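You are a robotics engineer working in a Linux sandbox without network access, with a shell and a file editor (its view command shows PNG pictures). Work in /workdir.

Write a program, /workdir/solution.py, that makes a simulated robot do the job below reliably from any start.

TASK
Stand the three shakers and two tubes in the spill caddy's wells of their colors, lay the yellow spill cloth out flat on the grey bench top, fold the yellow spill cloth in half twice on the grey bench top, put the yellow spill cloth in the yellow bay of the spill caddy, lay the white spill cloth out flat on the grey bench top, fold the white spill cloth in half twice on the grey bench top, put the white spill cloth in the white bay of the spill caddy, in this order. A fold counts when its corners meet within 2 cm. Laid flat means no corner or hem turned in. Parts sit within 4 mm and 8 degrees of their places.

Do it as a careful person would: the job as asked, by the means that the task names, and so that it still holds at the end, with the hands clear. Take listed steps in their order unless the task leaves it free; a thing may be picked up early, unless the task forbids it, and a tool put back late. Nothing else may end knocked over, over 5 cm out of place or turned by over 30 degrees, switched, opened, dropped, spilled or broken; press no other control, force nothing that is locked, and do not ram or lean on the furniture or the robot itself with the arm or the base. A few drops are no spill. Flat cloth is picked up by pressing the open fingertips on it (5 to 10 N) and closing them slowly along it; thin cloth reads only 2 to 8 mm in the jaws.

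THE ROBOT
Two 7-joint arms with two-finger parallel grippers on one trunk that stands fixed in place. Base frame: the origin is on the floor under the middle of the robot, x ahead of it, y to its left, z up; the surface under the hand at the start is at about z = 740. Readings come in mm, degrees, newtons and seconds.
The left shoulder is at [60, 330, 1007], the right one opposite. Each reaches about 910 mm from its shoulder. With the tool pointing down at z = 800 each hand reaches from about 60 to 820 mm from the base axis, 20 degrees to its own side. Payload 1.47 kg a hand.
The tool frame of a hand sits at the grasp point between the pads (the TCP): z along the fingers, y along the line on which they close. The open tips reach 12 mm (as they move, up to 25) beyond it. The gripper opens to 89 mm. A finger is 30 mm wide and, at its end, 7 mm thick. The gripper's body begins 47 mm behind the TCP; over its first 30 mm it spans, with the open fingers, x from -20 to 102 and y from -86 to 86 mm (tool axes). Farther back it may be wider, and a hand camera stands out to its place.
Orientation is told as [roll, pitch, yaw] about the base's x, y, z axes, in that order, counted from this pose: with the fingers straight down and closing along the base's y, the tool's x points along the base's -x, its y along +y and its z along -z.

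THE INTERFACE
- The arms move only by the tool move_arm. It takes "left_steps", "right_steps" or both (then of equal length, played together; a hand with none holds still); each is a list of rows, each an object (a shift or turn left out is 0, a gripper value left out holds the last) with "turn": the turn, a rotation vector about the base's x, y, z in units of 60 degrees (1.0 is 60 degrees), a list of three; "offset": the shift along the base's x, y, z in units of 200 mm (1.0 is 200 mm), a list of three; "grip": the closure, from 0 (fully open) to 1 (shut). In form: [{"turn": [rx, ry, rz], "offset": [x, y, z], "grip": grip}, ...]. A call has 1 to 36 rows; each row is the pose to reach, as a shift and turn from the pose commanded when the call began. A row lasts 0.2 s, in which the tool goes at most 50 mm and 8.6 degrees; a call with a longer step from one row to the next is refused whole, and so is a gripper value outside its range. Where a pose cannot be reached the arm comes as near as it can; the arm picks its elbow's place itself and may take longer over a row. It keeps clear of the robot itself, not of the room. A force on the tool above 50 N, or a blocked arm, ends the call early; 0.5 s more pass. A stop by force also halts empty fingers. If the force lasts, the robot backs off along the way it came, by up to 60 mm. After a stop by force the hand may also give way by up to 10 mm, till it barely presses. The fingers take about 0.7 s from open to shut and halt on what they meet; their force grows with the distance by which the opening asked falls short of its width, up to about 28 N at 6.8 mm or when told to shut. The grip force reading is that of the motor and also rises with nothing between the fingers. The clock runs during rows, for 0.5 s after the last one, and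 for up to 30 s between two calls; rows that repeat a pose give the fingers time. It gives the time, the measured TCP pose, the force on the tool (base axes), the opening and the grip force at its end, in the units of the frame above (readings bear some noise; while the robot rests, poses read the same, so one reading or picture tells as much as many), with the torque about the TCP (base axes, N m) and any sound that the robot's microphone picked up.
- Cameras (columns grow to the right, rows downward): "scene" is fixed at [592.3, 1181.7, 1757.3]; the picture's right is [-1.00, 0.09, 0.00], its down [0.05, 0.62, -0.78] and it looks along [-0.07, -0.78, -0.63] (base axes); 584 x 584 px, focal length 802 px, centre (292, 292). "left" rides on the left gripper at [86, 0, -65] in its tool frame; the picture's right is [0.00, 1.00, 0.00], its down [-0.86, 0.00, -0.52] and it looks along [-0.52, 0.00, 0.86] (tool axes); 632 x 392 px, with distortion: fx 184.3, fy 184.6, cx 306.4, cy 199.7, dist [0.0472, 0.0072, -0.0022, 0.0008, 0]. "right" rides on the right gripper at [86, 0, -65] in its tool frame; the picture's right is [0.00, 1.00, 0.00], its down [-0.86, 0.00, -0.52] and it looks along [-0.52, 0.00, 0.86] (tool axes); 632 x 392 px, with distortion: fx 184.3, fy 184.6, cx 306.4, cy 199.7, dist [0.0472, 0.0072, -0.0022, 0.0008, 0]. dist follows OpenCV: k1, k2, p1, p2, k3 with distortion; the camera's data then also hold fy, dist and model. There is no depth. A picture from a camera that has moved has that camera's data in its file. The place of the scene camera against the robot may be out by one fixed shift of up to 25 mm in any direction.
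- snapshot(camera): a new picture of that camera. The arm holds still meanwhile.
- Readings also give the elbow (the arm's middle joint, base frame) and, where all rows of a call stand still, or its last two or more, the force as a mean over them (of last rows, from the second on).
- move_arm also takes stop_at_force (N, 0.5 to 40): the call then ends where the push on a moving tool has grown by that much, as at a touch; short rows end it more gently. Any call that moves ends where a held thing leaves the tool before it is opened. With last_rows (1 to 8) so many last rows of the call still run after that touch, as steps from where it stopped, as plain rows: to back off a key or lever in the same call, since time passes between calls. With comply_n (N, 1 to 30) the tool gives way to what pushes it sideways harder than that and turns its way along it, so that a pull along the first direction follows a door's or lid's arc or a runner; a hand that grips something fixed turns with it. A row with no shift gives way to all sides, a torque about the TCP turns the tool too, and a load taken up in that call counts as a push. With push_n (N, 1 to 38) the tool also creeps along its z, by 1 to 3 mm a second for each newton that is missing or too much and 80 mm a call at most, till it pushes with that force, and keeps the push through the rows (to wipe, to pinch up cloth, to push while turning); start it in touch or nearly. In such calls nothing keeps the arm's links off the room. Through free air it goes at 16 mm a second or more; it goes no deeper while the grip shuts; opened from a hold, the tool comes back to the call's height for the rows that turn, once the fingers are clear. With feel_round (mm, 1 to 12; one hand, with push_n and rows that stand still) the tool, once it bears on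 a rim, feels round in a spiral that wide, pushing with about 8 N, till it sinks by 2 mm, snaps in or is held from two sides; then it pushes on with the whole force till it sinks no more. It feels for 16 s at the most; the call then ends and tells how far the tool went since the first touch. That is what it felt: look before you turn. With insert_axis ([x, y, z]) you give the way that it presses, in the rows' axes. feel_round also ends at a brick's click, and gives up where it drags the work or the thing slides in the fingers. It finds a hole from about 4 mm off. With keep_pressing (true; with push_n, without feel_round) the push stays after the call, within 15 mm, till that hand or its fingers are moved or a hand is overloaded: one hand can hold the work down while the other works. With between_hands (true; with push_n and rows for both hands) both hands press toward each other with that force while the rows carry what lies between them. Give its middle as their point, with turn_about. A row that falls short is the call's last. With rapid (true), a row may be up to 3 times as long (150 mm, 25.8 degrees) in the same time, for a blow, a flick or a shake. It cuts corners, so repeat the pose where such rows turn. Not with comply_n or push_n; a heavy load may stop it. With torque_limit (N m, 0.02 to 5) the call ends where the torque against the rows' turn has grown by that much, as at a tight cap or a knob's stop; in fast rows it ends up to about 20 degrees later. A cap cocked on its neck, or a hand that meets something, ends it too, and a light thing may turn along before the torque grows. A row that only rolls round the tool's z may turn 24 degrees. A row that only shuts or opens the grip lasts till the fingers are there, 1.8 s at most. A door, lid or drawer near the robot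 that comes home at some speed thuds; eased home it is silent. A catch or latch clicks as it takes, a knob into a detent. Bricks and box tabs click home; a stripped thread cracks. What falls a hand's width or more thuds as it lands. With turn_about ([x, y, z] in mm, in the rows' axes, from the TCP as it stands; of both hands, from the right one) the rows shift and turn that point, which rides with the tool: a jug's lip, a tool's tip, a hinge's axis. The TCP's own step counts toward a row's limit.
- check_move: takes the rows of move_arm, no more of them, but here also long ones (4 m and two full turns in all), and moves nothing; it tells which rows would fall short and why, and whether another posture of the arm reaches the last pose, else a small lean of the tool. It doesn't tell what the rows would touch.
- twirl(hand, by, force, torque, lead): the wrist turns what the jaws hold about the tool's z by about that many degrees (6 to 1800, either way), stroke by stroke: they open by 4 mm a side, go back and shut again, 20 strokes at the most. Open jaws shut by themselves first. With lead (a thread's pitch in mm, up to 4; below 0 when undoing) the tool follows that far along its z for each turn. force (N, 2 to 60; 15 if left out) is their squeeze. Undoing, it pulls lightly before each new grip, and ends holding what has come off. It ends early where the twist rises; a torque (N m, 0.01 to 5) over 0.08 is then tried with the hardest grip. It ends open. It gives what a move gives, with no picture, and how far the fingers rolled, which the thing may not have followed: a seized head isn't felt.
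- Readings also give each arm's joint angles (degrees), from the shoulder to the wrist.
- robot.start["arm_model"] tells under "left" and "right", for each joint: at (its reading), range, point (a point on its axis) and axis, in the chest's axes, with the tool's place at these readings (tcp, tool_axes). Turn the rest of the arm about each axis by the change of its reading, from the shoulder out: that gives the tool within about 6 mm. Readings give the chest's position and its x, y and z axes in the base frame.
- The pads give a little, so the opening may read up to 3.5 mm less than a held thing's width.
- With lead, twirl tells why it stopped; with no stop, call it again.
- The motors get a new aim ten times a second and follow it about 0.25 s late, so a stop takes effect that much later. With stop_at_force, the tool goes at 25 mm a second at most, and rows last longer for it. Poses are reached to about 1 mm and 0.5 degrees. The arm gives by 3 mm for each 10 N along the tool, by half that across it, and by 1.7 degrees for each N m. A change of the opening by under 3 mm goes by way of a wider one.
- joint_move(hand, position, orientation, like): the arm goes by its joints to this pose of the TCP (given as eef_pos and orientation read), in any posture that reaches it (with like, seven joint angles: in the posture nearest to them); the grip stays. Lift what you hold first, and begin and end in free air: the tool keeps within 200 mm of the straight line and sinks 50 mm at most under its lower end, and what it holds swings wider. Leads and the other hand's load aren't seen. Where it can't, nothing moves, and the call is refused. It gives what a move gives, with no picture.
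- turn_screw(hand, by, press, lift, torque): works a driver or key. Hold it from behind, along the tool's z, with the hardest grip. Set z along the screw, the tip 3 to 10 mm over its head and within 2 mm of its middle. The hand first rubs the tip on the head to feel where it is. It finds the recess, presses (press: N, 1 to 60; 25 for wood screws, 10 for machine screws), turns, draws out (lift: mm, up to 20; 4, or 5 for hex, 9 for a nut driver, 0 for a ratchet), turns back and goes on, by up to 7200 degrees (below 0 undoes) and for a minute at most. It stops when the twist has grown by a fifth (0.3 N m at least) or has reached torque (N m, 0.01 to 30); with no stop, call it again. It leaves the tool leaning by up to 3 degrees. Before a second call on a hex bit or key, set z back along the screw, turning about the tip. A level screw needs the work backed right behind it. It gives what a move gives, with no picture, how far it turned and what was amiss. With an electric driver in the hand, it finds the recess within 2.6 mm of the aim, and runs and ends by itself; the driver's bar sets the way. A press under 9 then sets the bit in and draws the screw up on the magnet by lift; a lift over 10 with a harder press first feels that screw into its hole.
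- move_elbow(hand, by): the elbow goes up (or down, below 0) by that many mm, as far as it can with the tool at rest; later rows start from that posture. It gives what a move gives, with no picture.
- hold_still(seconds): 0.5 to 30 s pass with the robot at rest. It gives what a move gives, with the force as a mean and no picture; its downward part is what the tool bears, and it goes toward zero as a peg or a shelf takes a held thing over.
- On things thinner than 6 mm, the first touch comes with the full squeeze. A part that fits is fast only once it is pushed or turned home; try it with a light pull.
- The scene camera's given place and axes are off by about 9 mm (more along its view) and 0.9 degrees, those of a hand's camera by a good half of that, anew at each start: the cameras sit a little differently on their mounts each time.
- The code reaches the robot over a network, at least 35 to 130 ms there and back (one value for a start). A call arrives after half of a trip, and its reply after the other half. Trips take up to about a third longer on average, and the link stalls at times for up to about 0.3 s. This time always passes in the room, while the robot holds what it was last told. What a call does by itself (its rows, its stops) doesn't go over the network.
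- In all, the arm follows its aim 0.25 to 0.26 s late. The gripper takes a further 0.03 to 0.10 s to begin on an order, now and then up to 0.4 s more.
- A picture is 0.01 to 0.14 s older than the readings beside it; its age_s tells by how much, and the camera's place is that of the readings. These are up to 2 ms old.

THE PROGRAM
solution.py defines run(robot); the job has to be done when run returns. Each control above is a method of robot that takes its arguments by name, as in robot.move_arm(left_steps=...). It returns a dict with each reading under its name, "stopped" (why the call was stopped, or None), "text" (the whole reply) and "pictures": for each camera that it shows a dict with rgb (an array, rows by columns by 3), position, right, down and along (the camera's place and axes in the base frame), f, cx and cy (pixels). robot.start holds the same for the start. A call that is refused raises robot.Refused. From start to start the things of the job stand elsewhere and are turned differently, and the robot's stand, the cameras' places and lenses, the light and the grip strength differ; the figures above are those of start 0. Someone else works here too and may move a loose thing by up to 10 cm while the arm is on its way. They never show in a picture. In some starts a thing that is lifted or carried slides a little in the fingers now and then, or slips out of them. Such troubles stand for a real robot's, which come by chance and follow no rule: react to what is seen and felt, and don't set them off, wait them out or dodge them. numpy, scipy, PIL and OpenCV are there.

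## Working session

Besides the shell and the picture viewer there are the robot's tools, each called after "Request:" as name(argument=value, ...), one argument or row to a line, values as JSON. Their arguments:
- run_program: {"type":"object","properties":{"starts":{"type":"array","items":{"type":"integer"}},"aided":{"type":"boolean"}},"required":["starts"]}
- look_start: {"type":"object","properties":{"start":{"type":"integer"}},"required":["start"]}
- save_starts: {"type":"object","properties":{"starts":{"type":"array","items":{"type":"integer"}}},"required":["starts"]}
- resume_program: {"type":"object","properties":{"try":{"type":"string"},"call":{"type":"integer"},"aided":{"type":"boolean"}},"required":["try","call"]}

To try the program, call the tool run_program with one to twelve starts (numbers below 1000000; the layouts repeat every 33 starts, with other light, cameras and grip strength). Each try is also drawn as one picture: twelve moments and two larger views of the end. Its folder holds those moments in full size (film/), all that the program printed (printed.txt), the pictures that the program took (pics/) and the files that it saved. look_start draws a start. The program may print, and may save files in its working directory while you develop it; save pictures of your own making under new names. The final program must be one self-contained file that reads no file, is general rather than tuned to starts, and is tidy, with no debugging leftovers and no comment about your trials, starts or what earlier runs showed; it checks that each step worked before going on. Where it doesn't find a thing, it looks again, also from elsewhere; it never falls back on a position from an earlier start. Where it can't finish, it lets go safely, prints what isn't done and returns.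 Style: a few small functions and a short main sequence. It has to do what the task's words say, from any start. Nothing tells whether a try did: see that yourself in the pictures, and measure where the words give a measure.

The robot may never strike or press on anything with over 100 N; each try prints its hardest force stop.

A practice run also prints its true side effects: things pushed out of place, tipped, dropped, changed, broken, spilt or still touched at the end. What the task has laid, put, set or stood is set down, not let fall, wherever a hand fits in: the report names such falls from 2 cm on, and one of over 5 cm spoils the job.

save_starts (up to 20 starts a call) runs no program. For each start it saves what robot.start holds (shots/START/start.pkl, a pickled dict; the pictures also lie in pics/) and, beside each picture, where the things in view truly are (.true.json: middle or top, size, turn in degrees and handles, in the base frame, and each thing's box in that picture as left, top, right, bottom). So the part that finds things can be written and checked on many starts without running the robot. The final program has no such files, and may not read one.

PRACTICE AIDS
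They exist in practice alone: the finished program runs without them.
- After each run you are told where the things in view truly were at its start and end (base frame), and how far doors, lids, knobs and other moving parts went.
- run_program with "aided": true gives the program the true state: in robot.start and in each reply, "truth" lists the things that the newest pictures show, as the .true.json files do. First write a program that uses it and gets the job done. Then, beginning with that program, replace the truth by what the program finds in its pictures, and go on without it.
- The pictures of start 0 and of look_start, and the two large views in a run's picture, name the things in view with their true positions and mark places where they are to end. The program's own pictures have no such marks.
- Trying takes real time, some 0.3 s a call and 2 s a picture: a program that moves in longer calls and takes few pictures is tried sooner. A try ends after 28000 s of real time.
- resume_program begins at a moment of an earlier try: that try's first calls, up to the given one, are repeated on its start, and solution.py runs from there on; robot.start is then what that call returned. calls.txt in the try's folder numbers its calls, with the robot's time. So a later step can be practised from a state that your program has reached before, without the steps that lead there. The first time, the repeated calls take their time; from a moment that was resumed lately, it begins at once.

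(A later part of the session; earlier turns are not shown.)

```bash
cd /workdir; cat dev/parts/10_core.py dev/parts/20_view.py | grep -v "#DEV"
```

```text
"""Stock the spill caddy: stand the bottles in their wells, then flatten, fold and stow both cloths.

A hand pose is [x, y, z, turn, lean_x, lean_y] in mm and degrees: `turn` is the compass direction of
the hand's camera side, and `lean` is the way and angle by which the fingers point off straight down.
"""
import collections
import contextlib
import itertools
import math

import cv2
import numpy as np
from scipy import ndimage, optimize
from scipy.spatial.transform import Rotation

LEFT, RIGHT = "left", "right"
HANDS = (LEFT, RIGHT)
SIDE = {LEFT: 1.0, RIGHT: -1.0}
BENCH = 740.0
TIP = 24.5                  # the nearly shut fingertips reach this far beyond the TCP
FULL_OPEN = 88.6
ABOVE = 880.0               # TCP height at which empty fingers clear everything
TRAVEL = 990.0              # TCP height at which a hand, or a bottle in it, clears everything
TIME_LIMIT = 6000.0         # seconds after which no step is tried again


class Trouble(Exception):
    """A step did not work out."""


# ---------------------------------------------------------------- geometry

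def unit(v):
    return np.asarray(v, float) / max(np.linalg.norm(v), 1e-9)


def perp(v):
    return np.array([-v[1], v[0]])


def heading(v):
    return math.degrees(math.atan2(v[1], v[0]))


def towards(degrees):
    return np.array([math.cos(math.radians(degrees)), math.sin(math.radians(degrees))])


def wrap(degrees):
    return (degrees + 180.0) % 360.0 - 180.0


def gap(a, b):
    return float(np.linalg.norm(np.asarray(a)[:2] - np.asarray(b)[:2]))


def pose(xy, z, turn, lean=(0.0, 0.0)):
    return np.array([xy[0], xy[1], z, turn, lean[0], lean[1]], float)


def raised(p, dz):
    return p + [0, 0, dz, 0, 0, 0]


def at_height(p, z):
    return raised(p, z - p[2])


def tool_axes(p):
    c, s = towards(p[3])
    lean = Rotation.from_rotvec([p[5], -p[4], 0.0], degrees=True).as_matrix()
    return lean @ np.array([[c, s, 0.0], [s, -c, 0.0], [0.0, 0.0, -1.0]])


def drawn_back(p, distance):
    return p - [*(distance * tool_axes(p)[:, 2]), 0, 0, 0]


def tips_at(xy, height, turn, lean=(0.0, 0.0)):
    """The hand pose that has the middle between its fingertips at that height over the bench."""
    return drawn_back(pose(xy, BENCH + 1 + height, turn, lean), TIP)


# ---------------------------------------------------------------- the arms

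UPPER_ARM, FOREARM, WRIST_OFFSET, WRIST_TO_TCP = 297.7, 351.2, 76.0, 247.0
FOREARM_KINK = math.radians(12.8)


def shoulder(hand):
    return np.array([60.0, 330.0 * SIDE[hand], 1007.0])


def bearing(hand, xy):
    return heading(np.asarray(xy)[:2] - shoulder(hand)[:2])


def wrist_turn(hand, xy, direction):
    """The value of `turn` for that direction which lies within the wrist's range at xy."""
    return bearing(hand, xy) + wrap(direction - bearing(hand, xy))


def slack(hand, p):
    """How far (roughly in mm) a pose is from the arm's limits with the elbow up; below 0 is out of reach."""
    axes = tool_axes(p)
    z, radial = axes[:, 2], np.zeros(3)
    for _ in range(3):
        span = p[:3] - WRIST_TO_TCP * z - WRIST_OFFSET * radial - shoulder(hand)
        length, along, level = np.linalg.norm(span), unit(span), unit([*perp(span), 0.0])
        cosine = (FOREARM ** 2 + length ** 2 - UPPER_ARM ** 2) / (2 * FOREARM * length)
        droop = math.acos(np.clip(cosine, -1, 1)) + FOREARM_KINK
        under = math.cos(droop) * np.cross(level, along) - math.sin(droop) * along
        twist = math.atan(z @ level / (z @ under + math.copysign(0.1, z @ under)))
        radial = unit(np.cross(z, math.cos(twist) * level - math.sin(twist) * under))
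    roll = math.degrees(math.atan2(np.cross(axes[:, 0], radial) @ z, axes[:, 0] @ radial))
    nominal = p[3] - bearing(hand, p)
    roll = nominal + wrap(roll - nominal)
    return min(UPPER_ARM + FOREARM - 3 - length, length - 165,
               2 * (163 - abs(roll)), 3 * (68 - abs(math.degrees(twist))))


def way_slack(hand, poses):
    """The least slack along straight moves through the poses."""
    halves = [(a + b) / 2 for a, b in zip(poses, poses[1:])]
    return min(slack(hand, p) for p in [*poses, *halves])


def within_reach(hand, p):
    """The pose, brought in toward the shoulder if it is too far out."""
    while slack(hand, p) < 0 and gap(p, shoulder(hand)) > 550:
        p = p - [*(10 * towards(bearing(hand, p))), 0, 0, 0, 0]
    return p


def elbow_places(hand, model, joints, path):
    """Where the elbow will be along a path, from its shoulder; the arm makes each step with the least joint motion."""
    for p in [*path, path[-1]]:
        points = np.vstack([model["point"], model["tcp"]]) - model["point"][0]
        axes = np.vstack([model["axis"], model["tool_axes"]])
        for k, angle in enumerate(np.subtract(joints, model["at"])):
            turn = Rotation.from_rotvec(angle * axes[k], degrees=True)
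            points[k:], axes[k:] = points[k] + turn.apply(points[k:] - points[k]), turn.apply(axes[k:])
        yield points[3]
        rates = np.vstack([np.cross(axes[:7], points[7] - points[:7]).T / 1000, axes[:7].T])
        shift = (p[:3] - shoulder(hand) - points[7]) / 1000
        twist = Rotation.from_matrix(tool_axes(p) @ axes[7:]).as_rotvec()
        joints = joints + np.degrees(np.linalg.pinv(rates, 0.01) @ [*shift, *twist])


def arm_direction(hand, p):
    return bearing(hand, p[:3] - WRIST_TO_TCP * tool_axes(p)[:, 2])


def closure(opening):
    return float(np.clip(1 - opening / FULL_OPEN, 0, 1))


class Rig:
    """The robot, with its latest readings and the corrections found for its hand cameras."""

    def __init__(self, robot):
        self.robot = robot
        self.pose, self.aim = {}, {}
        self.mount = {hand: np.zeros(6) for hand in HANDS}
        self.balance = {hand: np.ones(3) for hand in HANDS}
        self.elbow_room = {LEFT: math.inf, RIGHT: 80.0}     # how far an elbow may swing outward
        self.sweep_shifts = itertools.cycle([(0, 0), (-50, 60), (-20, -70)])
        self.note(robot.start, dict.fromkeys(HANDS))

    def note(self, reply, aims):
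        """Takes in a reply; `aims` gives the poses that were commanded, or None where the robot chose its own."""
        self.reply = reply
        for hand in HANDS:
            axes = Rotation.from_euler("xyz", reply[hand + "_orientation"], degrees=True).as_matrix() * [-1, 1, -1]
            lean = unit(axes[:2, 2]) * math.degrees(math.acos(np.clip(-axes[2, 2], -1, 1)))
            upright = tool_axes(pose((0, 0), 0, 0, lean)).T @ axes[:, 0]
            place = reply[hand + "_eef_pos"]
            rough = bearing(hand, place) + SIDE[hand] * reply[hand + "_joint angles"][6]
            self.pose[hand] = np.array([*place, rough + wrap(-heading(upright) - rough), *lean])
        for hand, aim in aims.items():
            kept = aim is not None and not reply.get("stopped") and np.linalg.norm(aim - self.pose[hand]) < 6
            self.aim[hand] = 0.8 * aim + 0.2 * self.pose[hand] if kept else self.pose[hand].copy()

    def has_time(self):
        return self.reply["t"] < TIME_LIMIT

    def opening(self, hand):
        return self.reply[hand + "_opening"]

    def force(self, hand):
        return np.array(self.reply[hand + "_contact_force"])

    def moment(self, hand):
        return np.array(self.reply[hand + "_moment"])

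    def play(self, paths, openings, **options):
        """One call of the robot: a row for each pose of the paths ({hand: poses}), with those openings."""
        steps = {}
        for hand, path in paths.items():
            start, back = self.aim[hand], tool_axes(self.aim[hand]).T
            steps[hand + "_steps"] = [
                {"offset": ((p - start)[:3] / 200).tolist(),
                 "turn": (Rotation.from_matrix(tool_axes(p) @ back).as_rotvec(degrees=True) / 60).tolist(),
                 **({} if opening is None else {"grip": closure(opening)})} for p, opening in zip(path, openings)]
        self.note(self.robot.move_arm(**steps, **options),
                  {hand: None if "push_n" in options else path[-1] for hand, path in paths.items()})

    def move(self, ways, step=42.0, opening=None, settle=0, **options):
        """Moves hands together along straight legs ({hand: pose or poses}); tells whether they arrived."""
        ways = {hand: np.vstack([self.aim[hand], way]) for hand, way in ways.items()}
        legs = np.stack([np.diff(way, axis=0) for way in ways.values()])
        counts = np.maximum(np.linalg.norm(legs[..., :3], axis=2) / step, np.linalg.norm(legs[..., 3:], axis=2) / 7.5)
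        marks = np.r_[0, np.cumsum(np.maximum(np.ceil(counts.max(axis=0)), 1))]
        ticks = np.arange(1, marks[-1] + 1 + settle)
        paths = {hand: np.stack([np.interp(ticks, marks, way[:, k]) for k in range(6)], 1)
                 for hand, way in ways.items()}
        done = 0
        while done < len(ticks):
            end = done + min(self.rows_at_once(hand, path[done:]) for hand, path in paths.items())
            self.play({hand: path[done:end] for hand, path in paths.items()}, itertools.repeat(opening), **options)
            astray = any(np.linalg.norm(self.pose[hand] - path[end - 1]) > 22 for hand, path in paths.items())
            if self.reply["stopped"] or astray:
                if "blocked" in self.reply["text"]:
                    self.centre_elbows(ways)
                return False
            self.centre_elbows(ways)
            done = end
        return True

    def rows_at_once(self, hand, path):
        """How many poses of a path the arm can take before its elbow has to be seen to."""
        swing = np.maximum.accumulate(abs(path[:, 3] - self.pose[hand][3]))
        count = np.clip(np.sum(swing < (75 if swing[-1] > 95 else 96)), 1, 36)
        model = self.robot.start["arm_model"][hand]
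        _, *elbows = elbow_places(hand, model, self.reply[hand + "_joint angles"], path[:count])
        return next((k for k in range(2, count) if self.nears_wall(hand, path[k], elbows[k], 0)), int(count))

    def nears_wall(self, hand, p, elbow, margin):
        """Whether the elbow has swung out of a raised arm's line, to within that margin of the room it has."""
        aside = SIDE[hand] * elbow[:2] @ perp(towards(arm_direction(hand, p)))
        return p[2] > BENCH + 130 and aside > 30 - margin / 2 and SIDE[hand] * elbow[1] > self.elbow_room[hand] - margin

    def centre_elbows(self, hands):
        """Brings a raised arm's elbow back over the line from its shoulder to its wrist, away from the walls."""
        for hand in hands:
            p, joints = self.pose[hand], self.reply[hand + "_joint angles"]
            direction, elbow = arm_direction(hand, p), self.reply[hand + "_elbow"] - shoulder(hand)
            free = p[2] > TRAVEL - 45 and gap(p, (400, 0)) < 400 and self.opening(hand) > 45
            with contextlib.suppress(self.robot.Refused):
                if free and abs(joints[2]) > 65 and np.linalg.norm(elbow[:2]) < 2 * self.elbow_room[hand]:
                    upright = [-SIDE[hand] * direction, 10, 0, joints[3], 0, joints[5], joints[6]]
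                    reply = self.robot.joint_move(hand=hand, position=p[:3].tolist(), like=list(map(float, upright)),
                                                  orientation=self.reply[hand + "_orientation"])
                    self.note(reply, {hand: self.aim[hand]})
                elif (p[2] > BENCH + 130 and abs(elbow[:2] @ perp(towards(direction))) > 65
                      or self.nears_wall(hand, p, elbow, 40)):
                    self.note(self.robot.move_elbow(hand=hand, by=150), {hand: self.aim[hand]})

    def fingers(self, hands, openings, stance=lambda opening: 0.0, **options):
        """Takes the jaws through those openings; `stance` tells how the hands' poses change with the opening."""
        ahead = [*openings[1:], openings[-1]]
        self.play({hand: [self.aim[hand] + stance(opening) - stance(self.opening(hand)) for opening in ahead]
                   for hand in hands}, openings, **options)

    def look(self, hand):
        picture = self.robot.snapshot(camera=hand)["pictures"][hand]
        return View(picture, self.mount[hand], self.balance[hand], self.pose[hand], self.opening(hand))


# ---------------------------------------------------------------- pictures

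CAMERA_IN_TOOL = np.array([86.0, 0.0, -65.0])


class Grid:
    """A level raster over the bench: the first index runs along x, the second along y."""

    def __init__(self, low, high, step):
        self.low, self.step = np.array(low[:2], float), step
        counts = np.round((np.array(high[:2]) - self.low) / step).astype(int) + 1
        self.xy = self.low + step * np.stack(np.indices(counts), -1)

    @classmethod
    def around(cls, centre, reach, step):
        return cls(np.array(centre[:2]) - reach, np.array(centre[:2]) + reach, step)

    def at(self, z):
        return np.dstack([self.xy, np.full(self.xy.shape[:2], float(z))])

    def place(self, index):
        return self.low + self.step * np.asarray(index, float)

    def peak(self, score):
        """Place and height of the highest point of a score map, finer than the raster."""
        index = np.array(np.unravel_index(np.argmax(score), score.shape))
        fine = index.astype(float)
        for axis, d in enumerate(np.eye(2, dtype=int)):
            if 0 < index[axis] < score.shape[axis] - 1:
                a, b, c = (score[tuple(index + k * d)] for k in (-1, 0, 1))
                fine[axis] += 0.5 * (a - c) / min(a - 2 * b + c, -1e-9)
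        return self.place(fine), float(score.max())


BENCH_GRID = Grid((150, -950), (1100, 750), 4.0)


def box_corners(x, y, z):
    return np.array(list(itertools.product(x, y, z)), float)


class View:
    """One picture of a hand camera; `mount` and `balance` are that camera's corrections."""

    def __init__(self, picture, mount, balance, hand_pose, opening):
        self.picture, self.mount, self.balance = picture, mount, balance
        self.rgb = np.asarray(picture["rgb"], np.float32)
        self.clear = np.zeros(self.rgb.shape[:2], np.uint8)
        self.clear[2:-2, 2:-2] = 1
        half, parts = opening / 2, [box_corners((-40, 46), (-75, 75), (-62, -42))]
        for side in (-1, 1):
            parts.append(box_corners((-21, 21), (side * (half - 7), side * (half + 19)),
                                     (-25, 22 if half > 40 else 31)))
            parts.append(box_corners((-24, 24), (side * (half - 7), side * (half + 44)), (-60, -14)))
        for part in parts:
            outline = self.pixels(hand_pose[:3] + part @ tool_axes(hand_pose).T, np.zeros(6))
            cv2.fillConvexPoly(self.clear, cv2.convexHull(outline.astype(np.int32)), 0)

    def frame(self, mount=None):
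        mount = self.mount if mount is None else mount
        axes = np.stack([self.picture[k] for k in ("right", "down", "along")], 1)
        turn = Rotation.from_rotvec(mount[3:], degrees=True).as_matrix()
        return self.picture["position"] + axes @ mount[:3], axes @ turn

    @property
    def place(self):
        return self.frame()[0]

    def pixels(self, points, mount=None):
        place, axes = self.frame(mount)
        local = (points - place) @ axes
        depth = np.maximum(local[..., 2], 1e-3)
        x, y = np.clip(local[..., 0] / depth, -2.5, 2.5), np.clip(local[..., 1] / depth, -2.5, 2.5)
        k1, k2, p1, p2, k3 = self.picture.get("dist", np.zeros(5))
        r2 = x * x + y * y
        radial = 1 + r2 * (k1 + r2 * (k2 + r2 * k3))
        u = x * radial + 2 * p1 * x * y + p2 * (r2 + 2 * x * x)
        v = y * radial + p1 * (r2 + 2 * y * y) + 2 * p2 * x * y
        f = self.picture["f"]
        return np.stack([f * u + self.picture["cx"], self.picture.get("fy", f) * v + self.picture["cy"]], -1)

    def sample(self, points):
        """Colours at a 2-D array of points, balanced so that the bench is grey, and which points are in sight."""
        uv = self.pixels(points).astype(np.float32)
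        rgb = cv2.remap(self.rgb, uv, None, cv2.INTER_CUBIC, borderMode=cv2.BORDER_REPLICATE)
        seen = cv2.remap(self.clear, uv, None, cv2.INTER_NEAREST) > 0
        return (np.clip(rgb, 1, 255) * self.balance).astype(np.float32), seen

    def steepness(self, points):
        """Cosine of the angle between the line of sight and straight down."""
        rays = self.place - points
        return rays[..., 2] / np.linalg.norm(rays, axis=-1)


def hue_and_saturation(rgb):
    hsv = cv2.cvtColor(rgb, cv2.COLOR_RGB2HSV)
    return hsv[..., 0], hsv[..., 1]


HUES = {"red": (3, 13, 0.38), "orange": (27, 11, 0.45), "yellow": (50, 13, 0.33),
        "green": (125, 35, 0.28), "blue": (220, 20, 0.30), "purple": (280, 28, 0.26)}


def coloured(rgb, colour):
    hue, saturation = hue_and_saturation(rgb)
    if colour == "black":
        value = rgb.max(-1)
        surroundings = cv2.morphologyEx(value, cv2.MORPH_CLOSE, np.ones((25, 25), np.uint8))
        usual = np.median(value[value > 0.5 * np.percentile(value, 90)])
        return (value < 0.68 * np.minimum(surroundings, 1.12 * usual)) & (saturation < 0.3)
    middle, spread, least = HUES[colour]
    return (abs(wrap(hue - middle)) < spread) & (saturation > least) & (rgb.max(-1) > 25)


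def warmth(rgb):
    """Log ratio of red to blue: zero on the bench, whatever the shade, and above it on white cloth."""
    return np.log(rgb[..., 0] / rgb[..., 2])


def mosaic(views, grid, z, feature):
    """Mean of a feature over the views, each counting by how steeply it looks; and where any of them sees."""
    points = grid.at(z)
    total, weights = 0.0, 0.0
    for view in views:
        rgb, seen = view.sample(points)
        weight = seen * np.maximum(view.steepness(points) - 0.35, 0) ** 4
        total, weights = total + weight * feature(rgb), weights + weight
    return (total / np.maximum(weights, 1e-12)).astype(np.float32), weights > 0


def biggest_blob(mask):
    labels, count = ndimage.label(mask)
    return labels == 1 + np.argmax(np.bincount(labels.ravel(), minlength=2)[1:]) if count else mask


def edge_match(view, centre, feature, shape, search):
    """Slides an outline over the level of `centre`, to where the feature steps up most on entering it.

    shape(offsets) gives the signed distance from the outline and which parts of it count.
    Returns the place and the height of the step, which is zero if the outline is out of sight.
    """
    size, step = 36.0, 0.75
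    distance, used = shape(Grid.around((0, 0), size, step).xy)
    kernel = (-distance * np.exp(-distance ** 2 / 4.5) * used).astype(np.float32)
    grid = Grid.around(centre, size + step * round(search / step), step)
    rgb, seen = view.sample(grid.at(centre[2]))
    total = abs(kernel).sum()
    score = cv2.matchTemplate(feature(rgb).astype(np.float32), kernel * 2 / total, cv2.TM_CCORR)
    hidden = cv2.matchTemplate((~seen).astype(np.float32), abs(kernel) / total, cv2.TM_CCORR)
    inner = Grid(grid.low + size, grid.xy[-1, -1] - size, step)
    place, strength = inner.peak(score * (hidden < 0.02))
    inside = abs(place - centre[:2]).max() < step * (round(search / step) - 0.6)
    return np.array([*place, centre[2]]), strength * inside


def camera_over(xy, height, turn, lean):
    """The hand pose that puts its camera at that height above xy."""
    p = pose((0, 0), 0, turn, lean * towards(turn))
    p[:3] = np.array([xy[0], xy[1], height]) - tool_axes(p) @ CAMERA_IN_TOOL
    return p
```

```bash
cd /workdir; cat dev/parts/60_outline.py dev/parts/70_cloth.py | grep -v "#DEV"
```

```text
# ---------------------------------------------------------------- seeing a cloth

SHEET = 250.0               # side of a spill cloth
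CLOTH = BENCH + 3.0


def yellowness(rgb):
    hue = hue_and_saturation(rgb)[0]
    return (1 - rgb[..., 2] / rgb[..., 1]) * (abs(hue - 52) < 20) / 0.7


def whiteness(rgb):
    smooth = cv2.GaussianBlur(rgb, (0, 0), 1.0)
    vivid = ndimage.binary_dilation(hue_and_saturation(smooth)[1] > 0.24, iterations=2)
    level = 3 * warmth(smooth) + np.log(rgb[..., 1])
    dull = ~vivid & (rgb[..., 1] > 0.5 * np.median(rgb[..., 1]))
    return (level - np.percentile(level[dull], 42)) * ~vivid / 0.45 if dull.any() else 0 * level


CLOTH_FEATURES = {"yellow": yellowness, "white": whiteness}
Corner = collections.namedtuple("Corner", "place back ahead angle flaw index")


class Outline:
    """The rim of a cloth as seen from above: points 1 mm apart, anticlockwise, and its corners."""

    def __init__(self, mask, grid):
        contour = max(cv2.findContours(mask.astype(np.uint8), cv2.RETR_EXTERNAL, cv2.CHAIN_APPROX_NONE)[0], key=len)
        loop = ndimage.gaussian_filter1d(grid.place(contour[:, 0, ::-1]), 1.2, axis=0, mode="wrap")
        loop = np.vstack([loop, loop[:1]])
        run = np.r_[0, np.cumsum(np.linalg.norm(np.diff(loop, axis=0), axis=1))]
        self.points = np.stack([np.interp(np.arange(run[-1]), run, loop[:, k]) for k in (0, 1)], 1)
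        self.area, self.centre = mask.sum() * grid.step ** 2, grid.xy[mask].mean(axis=0)
        self.corners = [self.corner(index) for index in self.bends()]

    def depth(self, xy):
        """How far a point lies inside the outline; below zero outside."""
        return cv2.pointPolygonTest(self.points.astype(np.float32), (float(xy[0]), float(xy[1])), True)

    def rim(self, inside, out):
        """Where a line from a point inside the outline leaves it."""
        return next(inside + d * out for d in itertools.count() if self.depth(inside + d * out) < 0.5)

    def side(self, direction):
        """The outward direction of that side of the outline which most nearly faces this way."""
        long = self.box()[1]
        return max((long, -long, perp(long), -perp(long)), key=lambda side: side @ direction)

    def between(self, first, second):
        """The points from one corner anticlockwise to another."""
        return np.roll(self.points, -first.index, 0)[:(second.index - first.index) % len(self.points) + 1]

    def bends(self, reach=22):
        back, ahead = (np.roll(self.points, k, 0) - self.points for k in (reach, -reach))
        cross = ahead[:, 0] * back[:, 1] - ahead[:, 1] * back[:, 0]
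        angles = np.degrees(np.arctan2(cross, (back * ahead).sum(1))) % 360
        return np.flatnonzero((angles < 140) & (angles == ndimage.minimum_filter1d(angles, 2 * reach + 1, mode="wrap")))

    def corner(self, index):
        """The bend at that point; its flaw is near zero if it is sharp and square, like a corner of the cloth."""
        lines = []
        for sign in (-1, 1):
            side = self.points.take(index + sign * np.arange(8, 42), axis=0, mode="wrap")
            direction = np.linalg.svd(side - side.mean(0))[2][0]
            lines += [side.mean(0), direction * np.sign(direction @ (side[-1] - side[0]))]
        start, back, end, ahead = lines
        tip = start + back * np.linalg.lstsq(np.c_[back, -ahead], end - start, rcond=None)[0][0]
        blunt = np.linalg.norm(self.points - tip, axis=1).min()
        angle = math.degrees(math.acos(np.clip(back @ ahead, -1, 1)))
        flaw = abs(angle - 88) / 16 + max(blunt - 2, 0) / 4
        return Corner(tip if blunt < 6 else self.points[index], back, ahead, angle, flaw, index)

    def box(self):
        """The smallest rectangle round the cloth: its middle, the direction of its long side, and both sides."""
        middle, sides, turn = cv2.minAreaRect(self.points.astype(np.float32))
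        return np.array(middle), towards(turn + 90 * (sides[1] > sides[0])), max(sides), min(sides)


def cloth_mask(views, room, colour, grid):
    """The cells covered by that cloth, and the cells that are in sight."""
    feature, seen = mosaic(views, grid, CLOTH, CLOTH_FEATURES[colour])
    valid = seen & (beyond_caddy(room.caddy, grid.xy) > 2) & (room.inside(grid.xy) > (14 if colour == "white" else -80))
    bare = (valid & ~ndimage.binary_dilation(feature > 0.45, iterations=int(12 / grid.step))).astype(np.float32)
    blur = lambda image: cv2.GaussianBlur(image, (0, 0), 45 / grid.step)
    mask = valid & (feature - blur(feature * bare) / (blur(bare) + 0.02) > 0.45)
    mask = ndimage.binary_fill_holes(ndimage.binary_closing(mask, iterations=2))
    return biggest_blob(ndimage.binary_opening(mask)), seen


def trace_cloth(rig, room, colour):
    """The cloth's outline, from as many pictures as it takes to see all round it; None if it is not there."""
    views, spot = [], room.cloths[colour]
    while True:
        middle = room.cloths[colour]
        hand = RIGHT if gap(middle, shoulder(RIGHT)) < 760 and middle[1] < room.zone[1] + 170 else LEFT
        views.append(look_at(rig, hand, spot, 1120))
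        grid = Grid.around(middle, 330, 1.5)
        mask, seen = cloth_mask(views, room, colour, grid)
        if mask.sum() * grid.step ** 2 < 3000:
            return None
        room.cloths[colour] = grid.xy[mask].mean(axis=0)
        unseen = ndimage.binary_dilation(mask, iterations=4) & ~seen
        if not unseen.any() or len(views) == 3:
            return Outline(mask, grid)
        spot = (grid.xy[biggest_blob(unseen)].mean(axis=0) * 2 + room.cloths[colour]) / 3




# ---------------------------------------------------------------- handling a cloth

LAYER = 2.2                 # thickness of one layer of cloth
PINCH = 50.0                # opening from which a pleat is pinched up
OUT, HOME = np.array([1.0, 0.0]), np.array([-1.0, 0.0])


def choose_zone(room, colour):
    """The middle of the free lane on the bench in which that cloth is laid out and folded."""
    xy = BENCH_GRID.xy[BENCH_GRID.xy[..., 0] < 680]
    right = max([room.low[1], *xy[beyond_caddy(room.caddy, xy) < 8][:, 1]])
    left = room.high[1] - (160 if colour == "yellow" else 20)
    y = (left + right) / 2 if left - right < 440 else np.clip(20, right + 220, left - 220)
    room.zone = np.array([room.low[0] + 200, y])


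def holding(rig, hands):
    return all(rig.opening(hand) > 1.2 for hand in hands)


def keeping_still(side, least=10):
    """The stance for which the finger on that side stays where it is while the jaws move."""
    return lambda opening: pose(-np.array(side) * max(opening, least) / 2, 0, 0)


def withdraw(rig, hands):
    """Draws open fingers back along the tool, then up."""
    clear = {hand: drawn_back(rig.aim[hand], 45) for hand in hands}
    rig.move({hand: [p, within_reach(hand, pose(p, max(ABOVE + 40, p[2]), p[3]))]
              for hand, p in clear.items()}, step=25)


def release(rig, hands, opening=PINCH, still=(0.0, 0.0)):
    """Lets go of the cloth, after lowering it if it still hangs from a hand."""
    aloft = [hand for hand in hands if holding(rig, [hand]) and rig.pose[hand][2] > BENCH + 85]
    if aloft:
        rig.move({hand: at_height(rig.aim[hand], ABOVE - 30) for hand in aloft}, step=25)
        rig.move({hand: at_height(rig.aim[hand], BENCH + 55) for hand in aloft}, step=12, stop_at_force=4)
    thickness = max(10, *(rig.opening(hand) for hand in hands))
    openings = [0, *np.linspace(thickness, opening, 6)[1:], opening] if any(still) else [opening]
    rig.fingers(hands, openings, keeping_still(still, thickness))
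    withdraw(rig, hands)


def hover(rig, grips, width):
    """Brings the hands over their grips; of two hands, the left one comes in last and from the side."""
    first = RIGHT if RIGHT in grips else LEFT
    p = grips[first]
    way = [at_height(p, TRAVEL - 30)] * (gap(p, rig.aim[first]) > 150) + [at_height(p, ABOVE)]
    travel(rig, first, way, opening=width)
    if len(grips) == 2:
        last = at_height(grips[LEFT], ABOVE)
        apart = unit((last - p)[:2])
        detour = within_reach(LEFT, pose(last[:2] + 60 * apart + [0, 130 * abs(apart[0])], 930, last[3], last[4:]))
        rig.move({LEFT: [detour, last]}, opening=width, settle=1)


def pinch(rig, grips, width=PINCH, force=7):
    """Pinches up a pleat with each hand; a hand that comes up empty tries again, wider and harder."""
    hover(rig, grips, width)
    empty = dict(grips)
    for jaws, push in ((width, force), (width + 14, force + 3)):
        rig.move({hand: raised(p, 32) for hand, p in empty.items()}, step=25, settle=1, opening=jaws)
        rig.move(empty, step=6, stop_at_force=5)
        rig.fingers(list(empty), [jaws, jaws, jaws, jaws / 2, 0, 0], push_n=push)
        empty = {hand: p for hand, p in grips.items() if not holding(rig, [hand])}
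        if not empty:
            return True
        rig.move({hand: raised(rig.aim[hand], 32) for hand in empty})
    release(rig, list(grips))
    return False


def trail(end, direction, profile):
    """Poses that come to `end` in that direction; the profile gives how far back and how much higher each is."""
    return [end + [*(-back * direction), up, 0, 0, 0] for back, up in profile]


def strip_off(rig, room, hand):
    """Frees a hand of a cloth that may hang on a finger: trails it onto the lane, where the other hand pins it."""
    helper, side = other(hand), np.array([0.0, SIDE[hand]])
    end = tips_at(room.zone + 40 * side, 14, 90 * SIDE[hand], -22 * side)
    way = trail(end, side, ((190, 270), (170, 170), (30, 16), (0, 0)))
    pin = tips_at(room.zone - 40 * side, LAYER, 90 * SIDE[helper], 22 * side)
    travel(rig, hand, way[0], opening=36)
    rig.move({hand: way[:-1]}, step=28)
    rig.move({hand: way[-1]}, step=12, stop_at_force=5)
    aside = at_height(pin, TRAVEL - 30) - [*(80 * side), 0, 0, 0, 0]
    rig.move({helper: [aside, raised(pin, 40)]}, step=30, opening=24, settle=1)
    rig.move({helper: pin}, step=6, stop_at_force=5)
    rig.fingers([helper], [24] * 4, push_n=12, keep_pressing=True)
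    for leaving in (hand, helper):
        back = drawn_back(rig.aim[leaving], 110)
        rig.move({leaving: [back, at_height(back, TRAVEL - 30) + [0, 60 * SIDE[leaving], 0, 0, 0, 0]]}, step=20)


def see_cloth(rig, room, colour):
    """The cloth's outline. If it is not where it was left, the fingers are cleared and the whole bench is searched."""
    for _ in range(3):
        expected = room.cloths.setdefault(colour, room.zone)
        outline = trace_cloth(rig, room, colour)
        if outline is not None and gap(outline.centre, expected) < 175:
            return outline
        for hand in HANDS:
            strip_off(rig, room, hand)
        survey(rig, room)
    raise Trouble(f"the {colour} cloth was not found")


def easiest_grip(room, spots):
    """The handiest way to pinch at one of the (rating, spot, height, turn) given, as (hand, pose)."""
    options, obstacles = [], room.obstacles(None)
    for (rating, spot, height, turn), hand, flip, lean in itertools.product(spots, HANDS, (0, 180), (0, 15, 30, 42)):
        p = tips_at(spot, height + lean / 5, wrist_turn(hand, spot, turn + flip), lean * towards(bearing(hand, spot)))
        home = pose(room.zone, 900, p[3])
        reach = way_slack(hand, [p, at_height(p, TRAVEL - 30), home])
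        if reach > 3 and room.inside(spot) > 30 and room.clearance(p, PINCH, obstacles) > 5:
            options.append((rating + lean / 20 - min(reach, 60) / 200 + room.chance.random() / 2, hand, p))
    if not options:
        raise Trouble("the cloth is out of reach")
    return min(options, key=lambda option: option[0])[1:]


def slide_in(rig, room, outline):
    """Draws the cloth over the bench to the middle of the lane, by the rim that faces it."""
    way = room.zone + [20, 0] - outline.centre
    rim = outline.rim(outline.centre, unit(way))
    hand, p = easiest_grip(room, [(back / 30 + swing / 30, rim - back * unit(way), LAYER, heading(way) + 90 + swing)
                                  for back in (32, 60, 90) for swing in (0, 45, 90)])
    if pinch(rig, {hand: p}):
        end = tips_at(p[:2] + way, 8, p[3])
        rig.move({hand: [raised(p, 10), raised(end, 4), end]}, step=30)
        release(rig, [hand], still=-unit(way))


def corner_spots(outline):
    """Places for pinching the cloth, as easiest_grip takes them; free corners are best."""
    yield 4, outline.centre, LAYER, 0
    for corner in outline.corners:
        inward = unit(corner.back + corner.ahead)
        depth = np.clip(27 / math.tan(math.radians(min(corner.angle, 120) / 2)) + 9, 32, 55)
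        yield doubt(corner), corner.place + depth * inward, LAYER, heading(inward)


def drag_out(rig, room, spots):
    """Lifts the cloth clear by one of those spots and draws it out along the lane; tells whether it got hold."""
    hand, p = easiest_grip(room, spots)
    if not pinch(rig, {hand: p}):
        return False
    x, y = room.low[0] + 85, room.zone[1]
    turn = wrist_turn(hand, room.zone, 90 * SIDE[hand])
    lift = [at_height(p, 860), at_height(p, 950), within_reach(hand, pose((x + 290, y), 1090, turn, (20, 0)))]
    if rig.move({hand: lift}, step=35, settle=3):
        down = [lift[-1] + [10, 0, -20, 0, 0, 0], pose((x + 40, y), 810, turn), tips_at((x, y), 8, turn)]
        rig.move({hand: down}, step=28)
    release(rig, [hand])
    return True


def doubt(corner):
    """Near zero for what looks like a free corner of the cloth; pointed tips mostly hide one."""
    return min(corner.flaw, 1.4 if corner.angle < 75 else 2.2)


def end_grip(outline, corner, side, chord, turning):
    """The spot nearest to a corner where both fingers, closing across the rim, stand on cloth; and the rim's way."""
    rim = side if side @ chord > 0.6 and corner.flaw < 1.5 else chord
    inward = turning * perp(rim)
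    steps = itertools.product(range(20, 84, 5), range(29, 60, 5))
    for along, deep in sorted(steps, key=lambda step: step[0] + 1.5 * step[1]):
        spot = corner.place + along * rim + deep * inward
        if all(outline.depth(spot + u * rim + v * inward) > 0 for u in (-8, 8) for v in (-25, 27)):
            return spot, heading(-rim)
    return None


def splay_for(width, flipped):
    """How far the hands must slant apart with their fingertips that close; more if a camera faces the other hand."""
    return np.clip((135 + 50 * flipped - width) / 3, 0, 20)


def tip_gap(poses):
    return gap(*(drawn_back(poses[hand], -TIP) for hand in HANDS))


def hem_way(room, turns, width, direction):
    """The ways of both hands that lay a hanging sheet down along the lane."""
    end = room.low[0] + (105 if direction[0] < 0 else 365)
    splay = splay_for(width, any(SIDE[hand] * towards(turns[hand])[1] < 0 for hand in HANDS))
    profile, ways = ((290, 234), (282, 206), (205, 168), (30, 16), (0, 0)), {}
    for hand in HANDS:
        spot = (end, room.zone[1] + SIDE[hand] * width / 2)
        ways[hand] = trail(tips_at(spot, 7 + splay / 5, turns[hand], (0, -SIDE[hand] * splay)), direction, profile)
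        ways[hand][0][4] = ways[hand][1][4] = 8.0 * (direction[0] < 0)
    return ways


def tops(ways):
    return {hand: way[0] for hand, way in ways.items()}


def swing_round(grips, ends):
    """Ways of both hands up from their grips and on to those poses, in which the line between them turns evenly."""
    first, last = (np.array([at_height(grips[hand], 900) for hand in HANDS]), np.array([ends[hand] for hand in HANDS]))
    before, after = (pair[0, :2] - pair[1, :2] for pair in (first, last))
    ways = {hand: [] for hand in HANDS}
    for share in np.linspace(0, 1, 5):
        pair = first + share * (last - first)
        line = towards(heading(before) + share * wrap(heading(after) - heading(before)))
        half = line * np.interp(share, (0, 1), (gap(*first), gap(*last))) / 2
        for hand, p in zip(HANDS, pair):
            ways[hand].append(pose(pair[:, :2].mean(axis=0) + SIDE[hand] * half, *p[2:4], p[4:]))
    return ways


def edge_grips(room, outline, first, second):
    """Poses for both hands on the rim between two corners, their turns and the direction for laying it; or None.

    The sheet is laid toward the strip of cloth outside the grips, which would otherwise end up turned over.
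    """
    chord = unit(second.place - first.place)
    ends = [end_grip(outline, first, first.ahead, chord, 1), end_grip(outline, second, second.back, -chord, -1)]
    if None in ends:
        return None
    width, obstacles = gap(ends[0][0], ends[1][0]), room.obstacles(None)
    orders = [(ends, HOME), (ends[::-1], OUT)]
    if ends[1][0][1] - ends[0][0][1] > 30:
        orders.reverse()
    for flips in ((0, 0), (180, 0), (0, 180)):
        splay = splay_for(width, any(flips))
        for order, direction in orders:
            line = unit(order[0][0] - order[1][0])
            swing = wrap(90 - heading(line))
            grips, turns = {}, {}
            for hand, (spot, outward), flip in zip(HANDS, order, flips):
                grips[hand] = tips_at(spot, LAYER + splay / 5, wrist_turn(hand, spot, outward + flip),
                                      -splay * SIDE[hand] * line)
                turns[hand] = grips[hand][3] + swing + wrap(90 * SIDE[hand] + flip - grips[hand][3] - swing)
            ways = hem_way(room, turns, max(width, 170), direction)
            lifts = swing_round(grips, tops(hem_way(room, turns, width, direction)))
            if abs(swing) < 120 and splay < 17 and all(
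                    way_slack(hand, [at_height(grips[hand], TRAVEL - 30), grips[hand], *lifts[hand], *ways[hand]]) > 0
                    and room.clearance(grips[hand], PINCH, obstacles) > 5 for hand in HANDS) and all(
                    hand_distance(left, PINCH, hand_points(right, PINCH)) > 4 for left, right in zip(*lifts.values())):
                return grips, turns, direction
    return None


def find_hem(room, outline, shun):
    """A plan for lifting the cloth by the two corners that most likely end one hem, or None.

    The longer one of the vectors in `shun`, the more the rim on that side is avoided.
    """
    rated = []
    for first, second in itertools.permutations(outline.corners, 2):
        length = gap(first.place, second.place)
        outward = -perp(unit(second.place - first.place))
        outside = (outline.between(first, second) - first.place) @ outward
        if 150 < length < 285 and outside.max() < 45:
            odd = doubt(first) + doubt(second) + abs(length - SHEET + 5) / 35 + (outside.max() - outside.min()) / 25
            rated.append((odd + max([0, *(side @ outward for side in shun)]) + room.chance.random() / 2, first, second))
    plans = (edge_grips(room, outline, first, second) for _, first, second in sorted(rated, key=lambda pair: pair[0]))
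    return next((plan for plan in plans if plan is not None), None)


def lay_out(rig, room, grips, turns, direction, doubled):
    """Lifts the cloth by one hem with both hands, draws the hem taut and lays the sheet down.

    A `doubled` cloth is pinched lightly, so that its lower layer stays behind.
    """
    if not pinch(rig, grips, *((42, 3.5) if doubled else (PINCH, 6))):
        return
    lifts = swing_round(grips, tops(hem_way(room, turns, tip_gap(grips), direction)))
    if rig.move(lifts, step=30, settle=3):
        rig.move(tops(hem_way(room, turns, SHEET - 20, direction)), step=2.5, stop_at_force=1.5)
        width = tip_gap(rig.aim) - 12
        rig.move(hem_way(room, turns, width, direction), step=25)
    release(rig, HANDS, still=-direction)


def is_flat(outline, least_side):
    _, _, length, width = outline.box()
    square = len(outline.corners) == 4 and all(corner.flaw < 1.5 and corner.angle < 106 for corner in outline.corners)
    return square and width > SHEET - 12 and outline.area > max(0.95 * length * width, least_side ** 2)


def flatten(rig, room, colour, misfolded):
    """Lays the cloth out by its hems till it is flat; where no hem shows, draws it out by one corner.

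    A `misfolded` cloth is opened by its near hem and then given a quarter turn, or its creases would misfold it again.
    """
    near_misses, shun = 0, [4 * OUT] * misfolded
    while rig.has_time():
        outline = see_cloth(rig, room, colour)
        if misfolded and outline.area > 0.88 * SHEET ** 2:
            misfolded, shun = False, [4 * OUT, 4 * HOME]
        elif is_flat(outline, SHEET - 9 - min(0.5 * near_misses, 5)):
            return outline
        near_misses += outline.area > 0.88 * SHEET ** 2
        plan, shun = find_hem(room, outline, shun), []
        if gap(outline.centre, room.zone) > 160:
            slide_in(rig, room, outline)
        elif plan is None:
            drag_out(rig, room, corner_spots(outline))
        else:
            lay_out(rig, room, *plan, doubled=150 ** 2 < outline.area < 195 ** 2)
            shun = [1.8 * plan[2]]
        room.cloths[colour] = room.zone + [30, 0]
    raise Trouble(f"the time ran out before the {colour} cloth lay flat")
```

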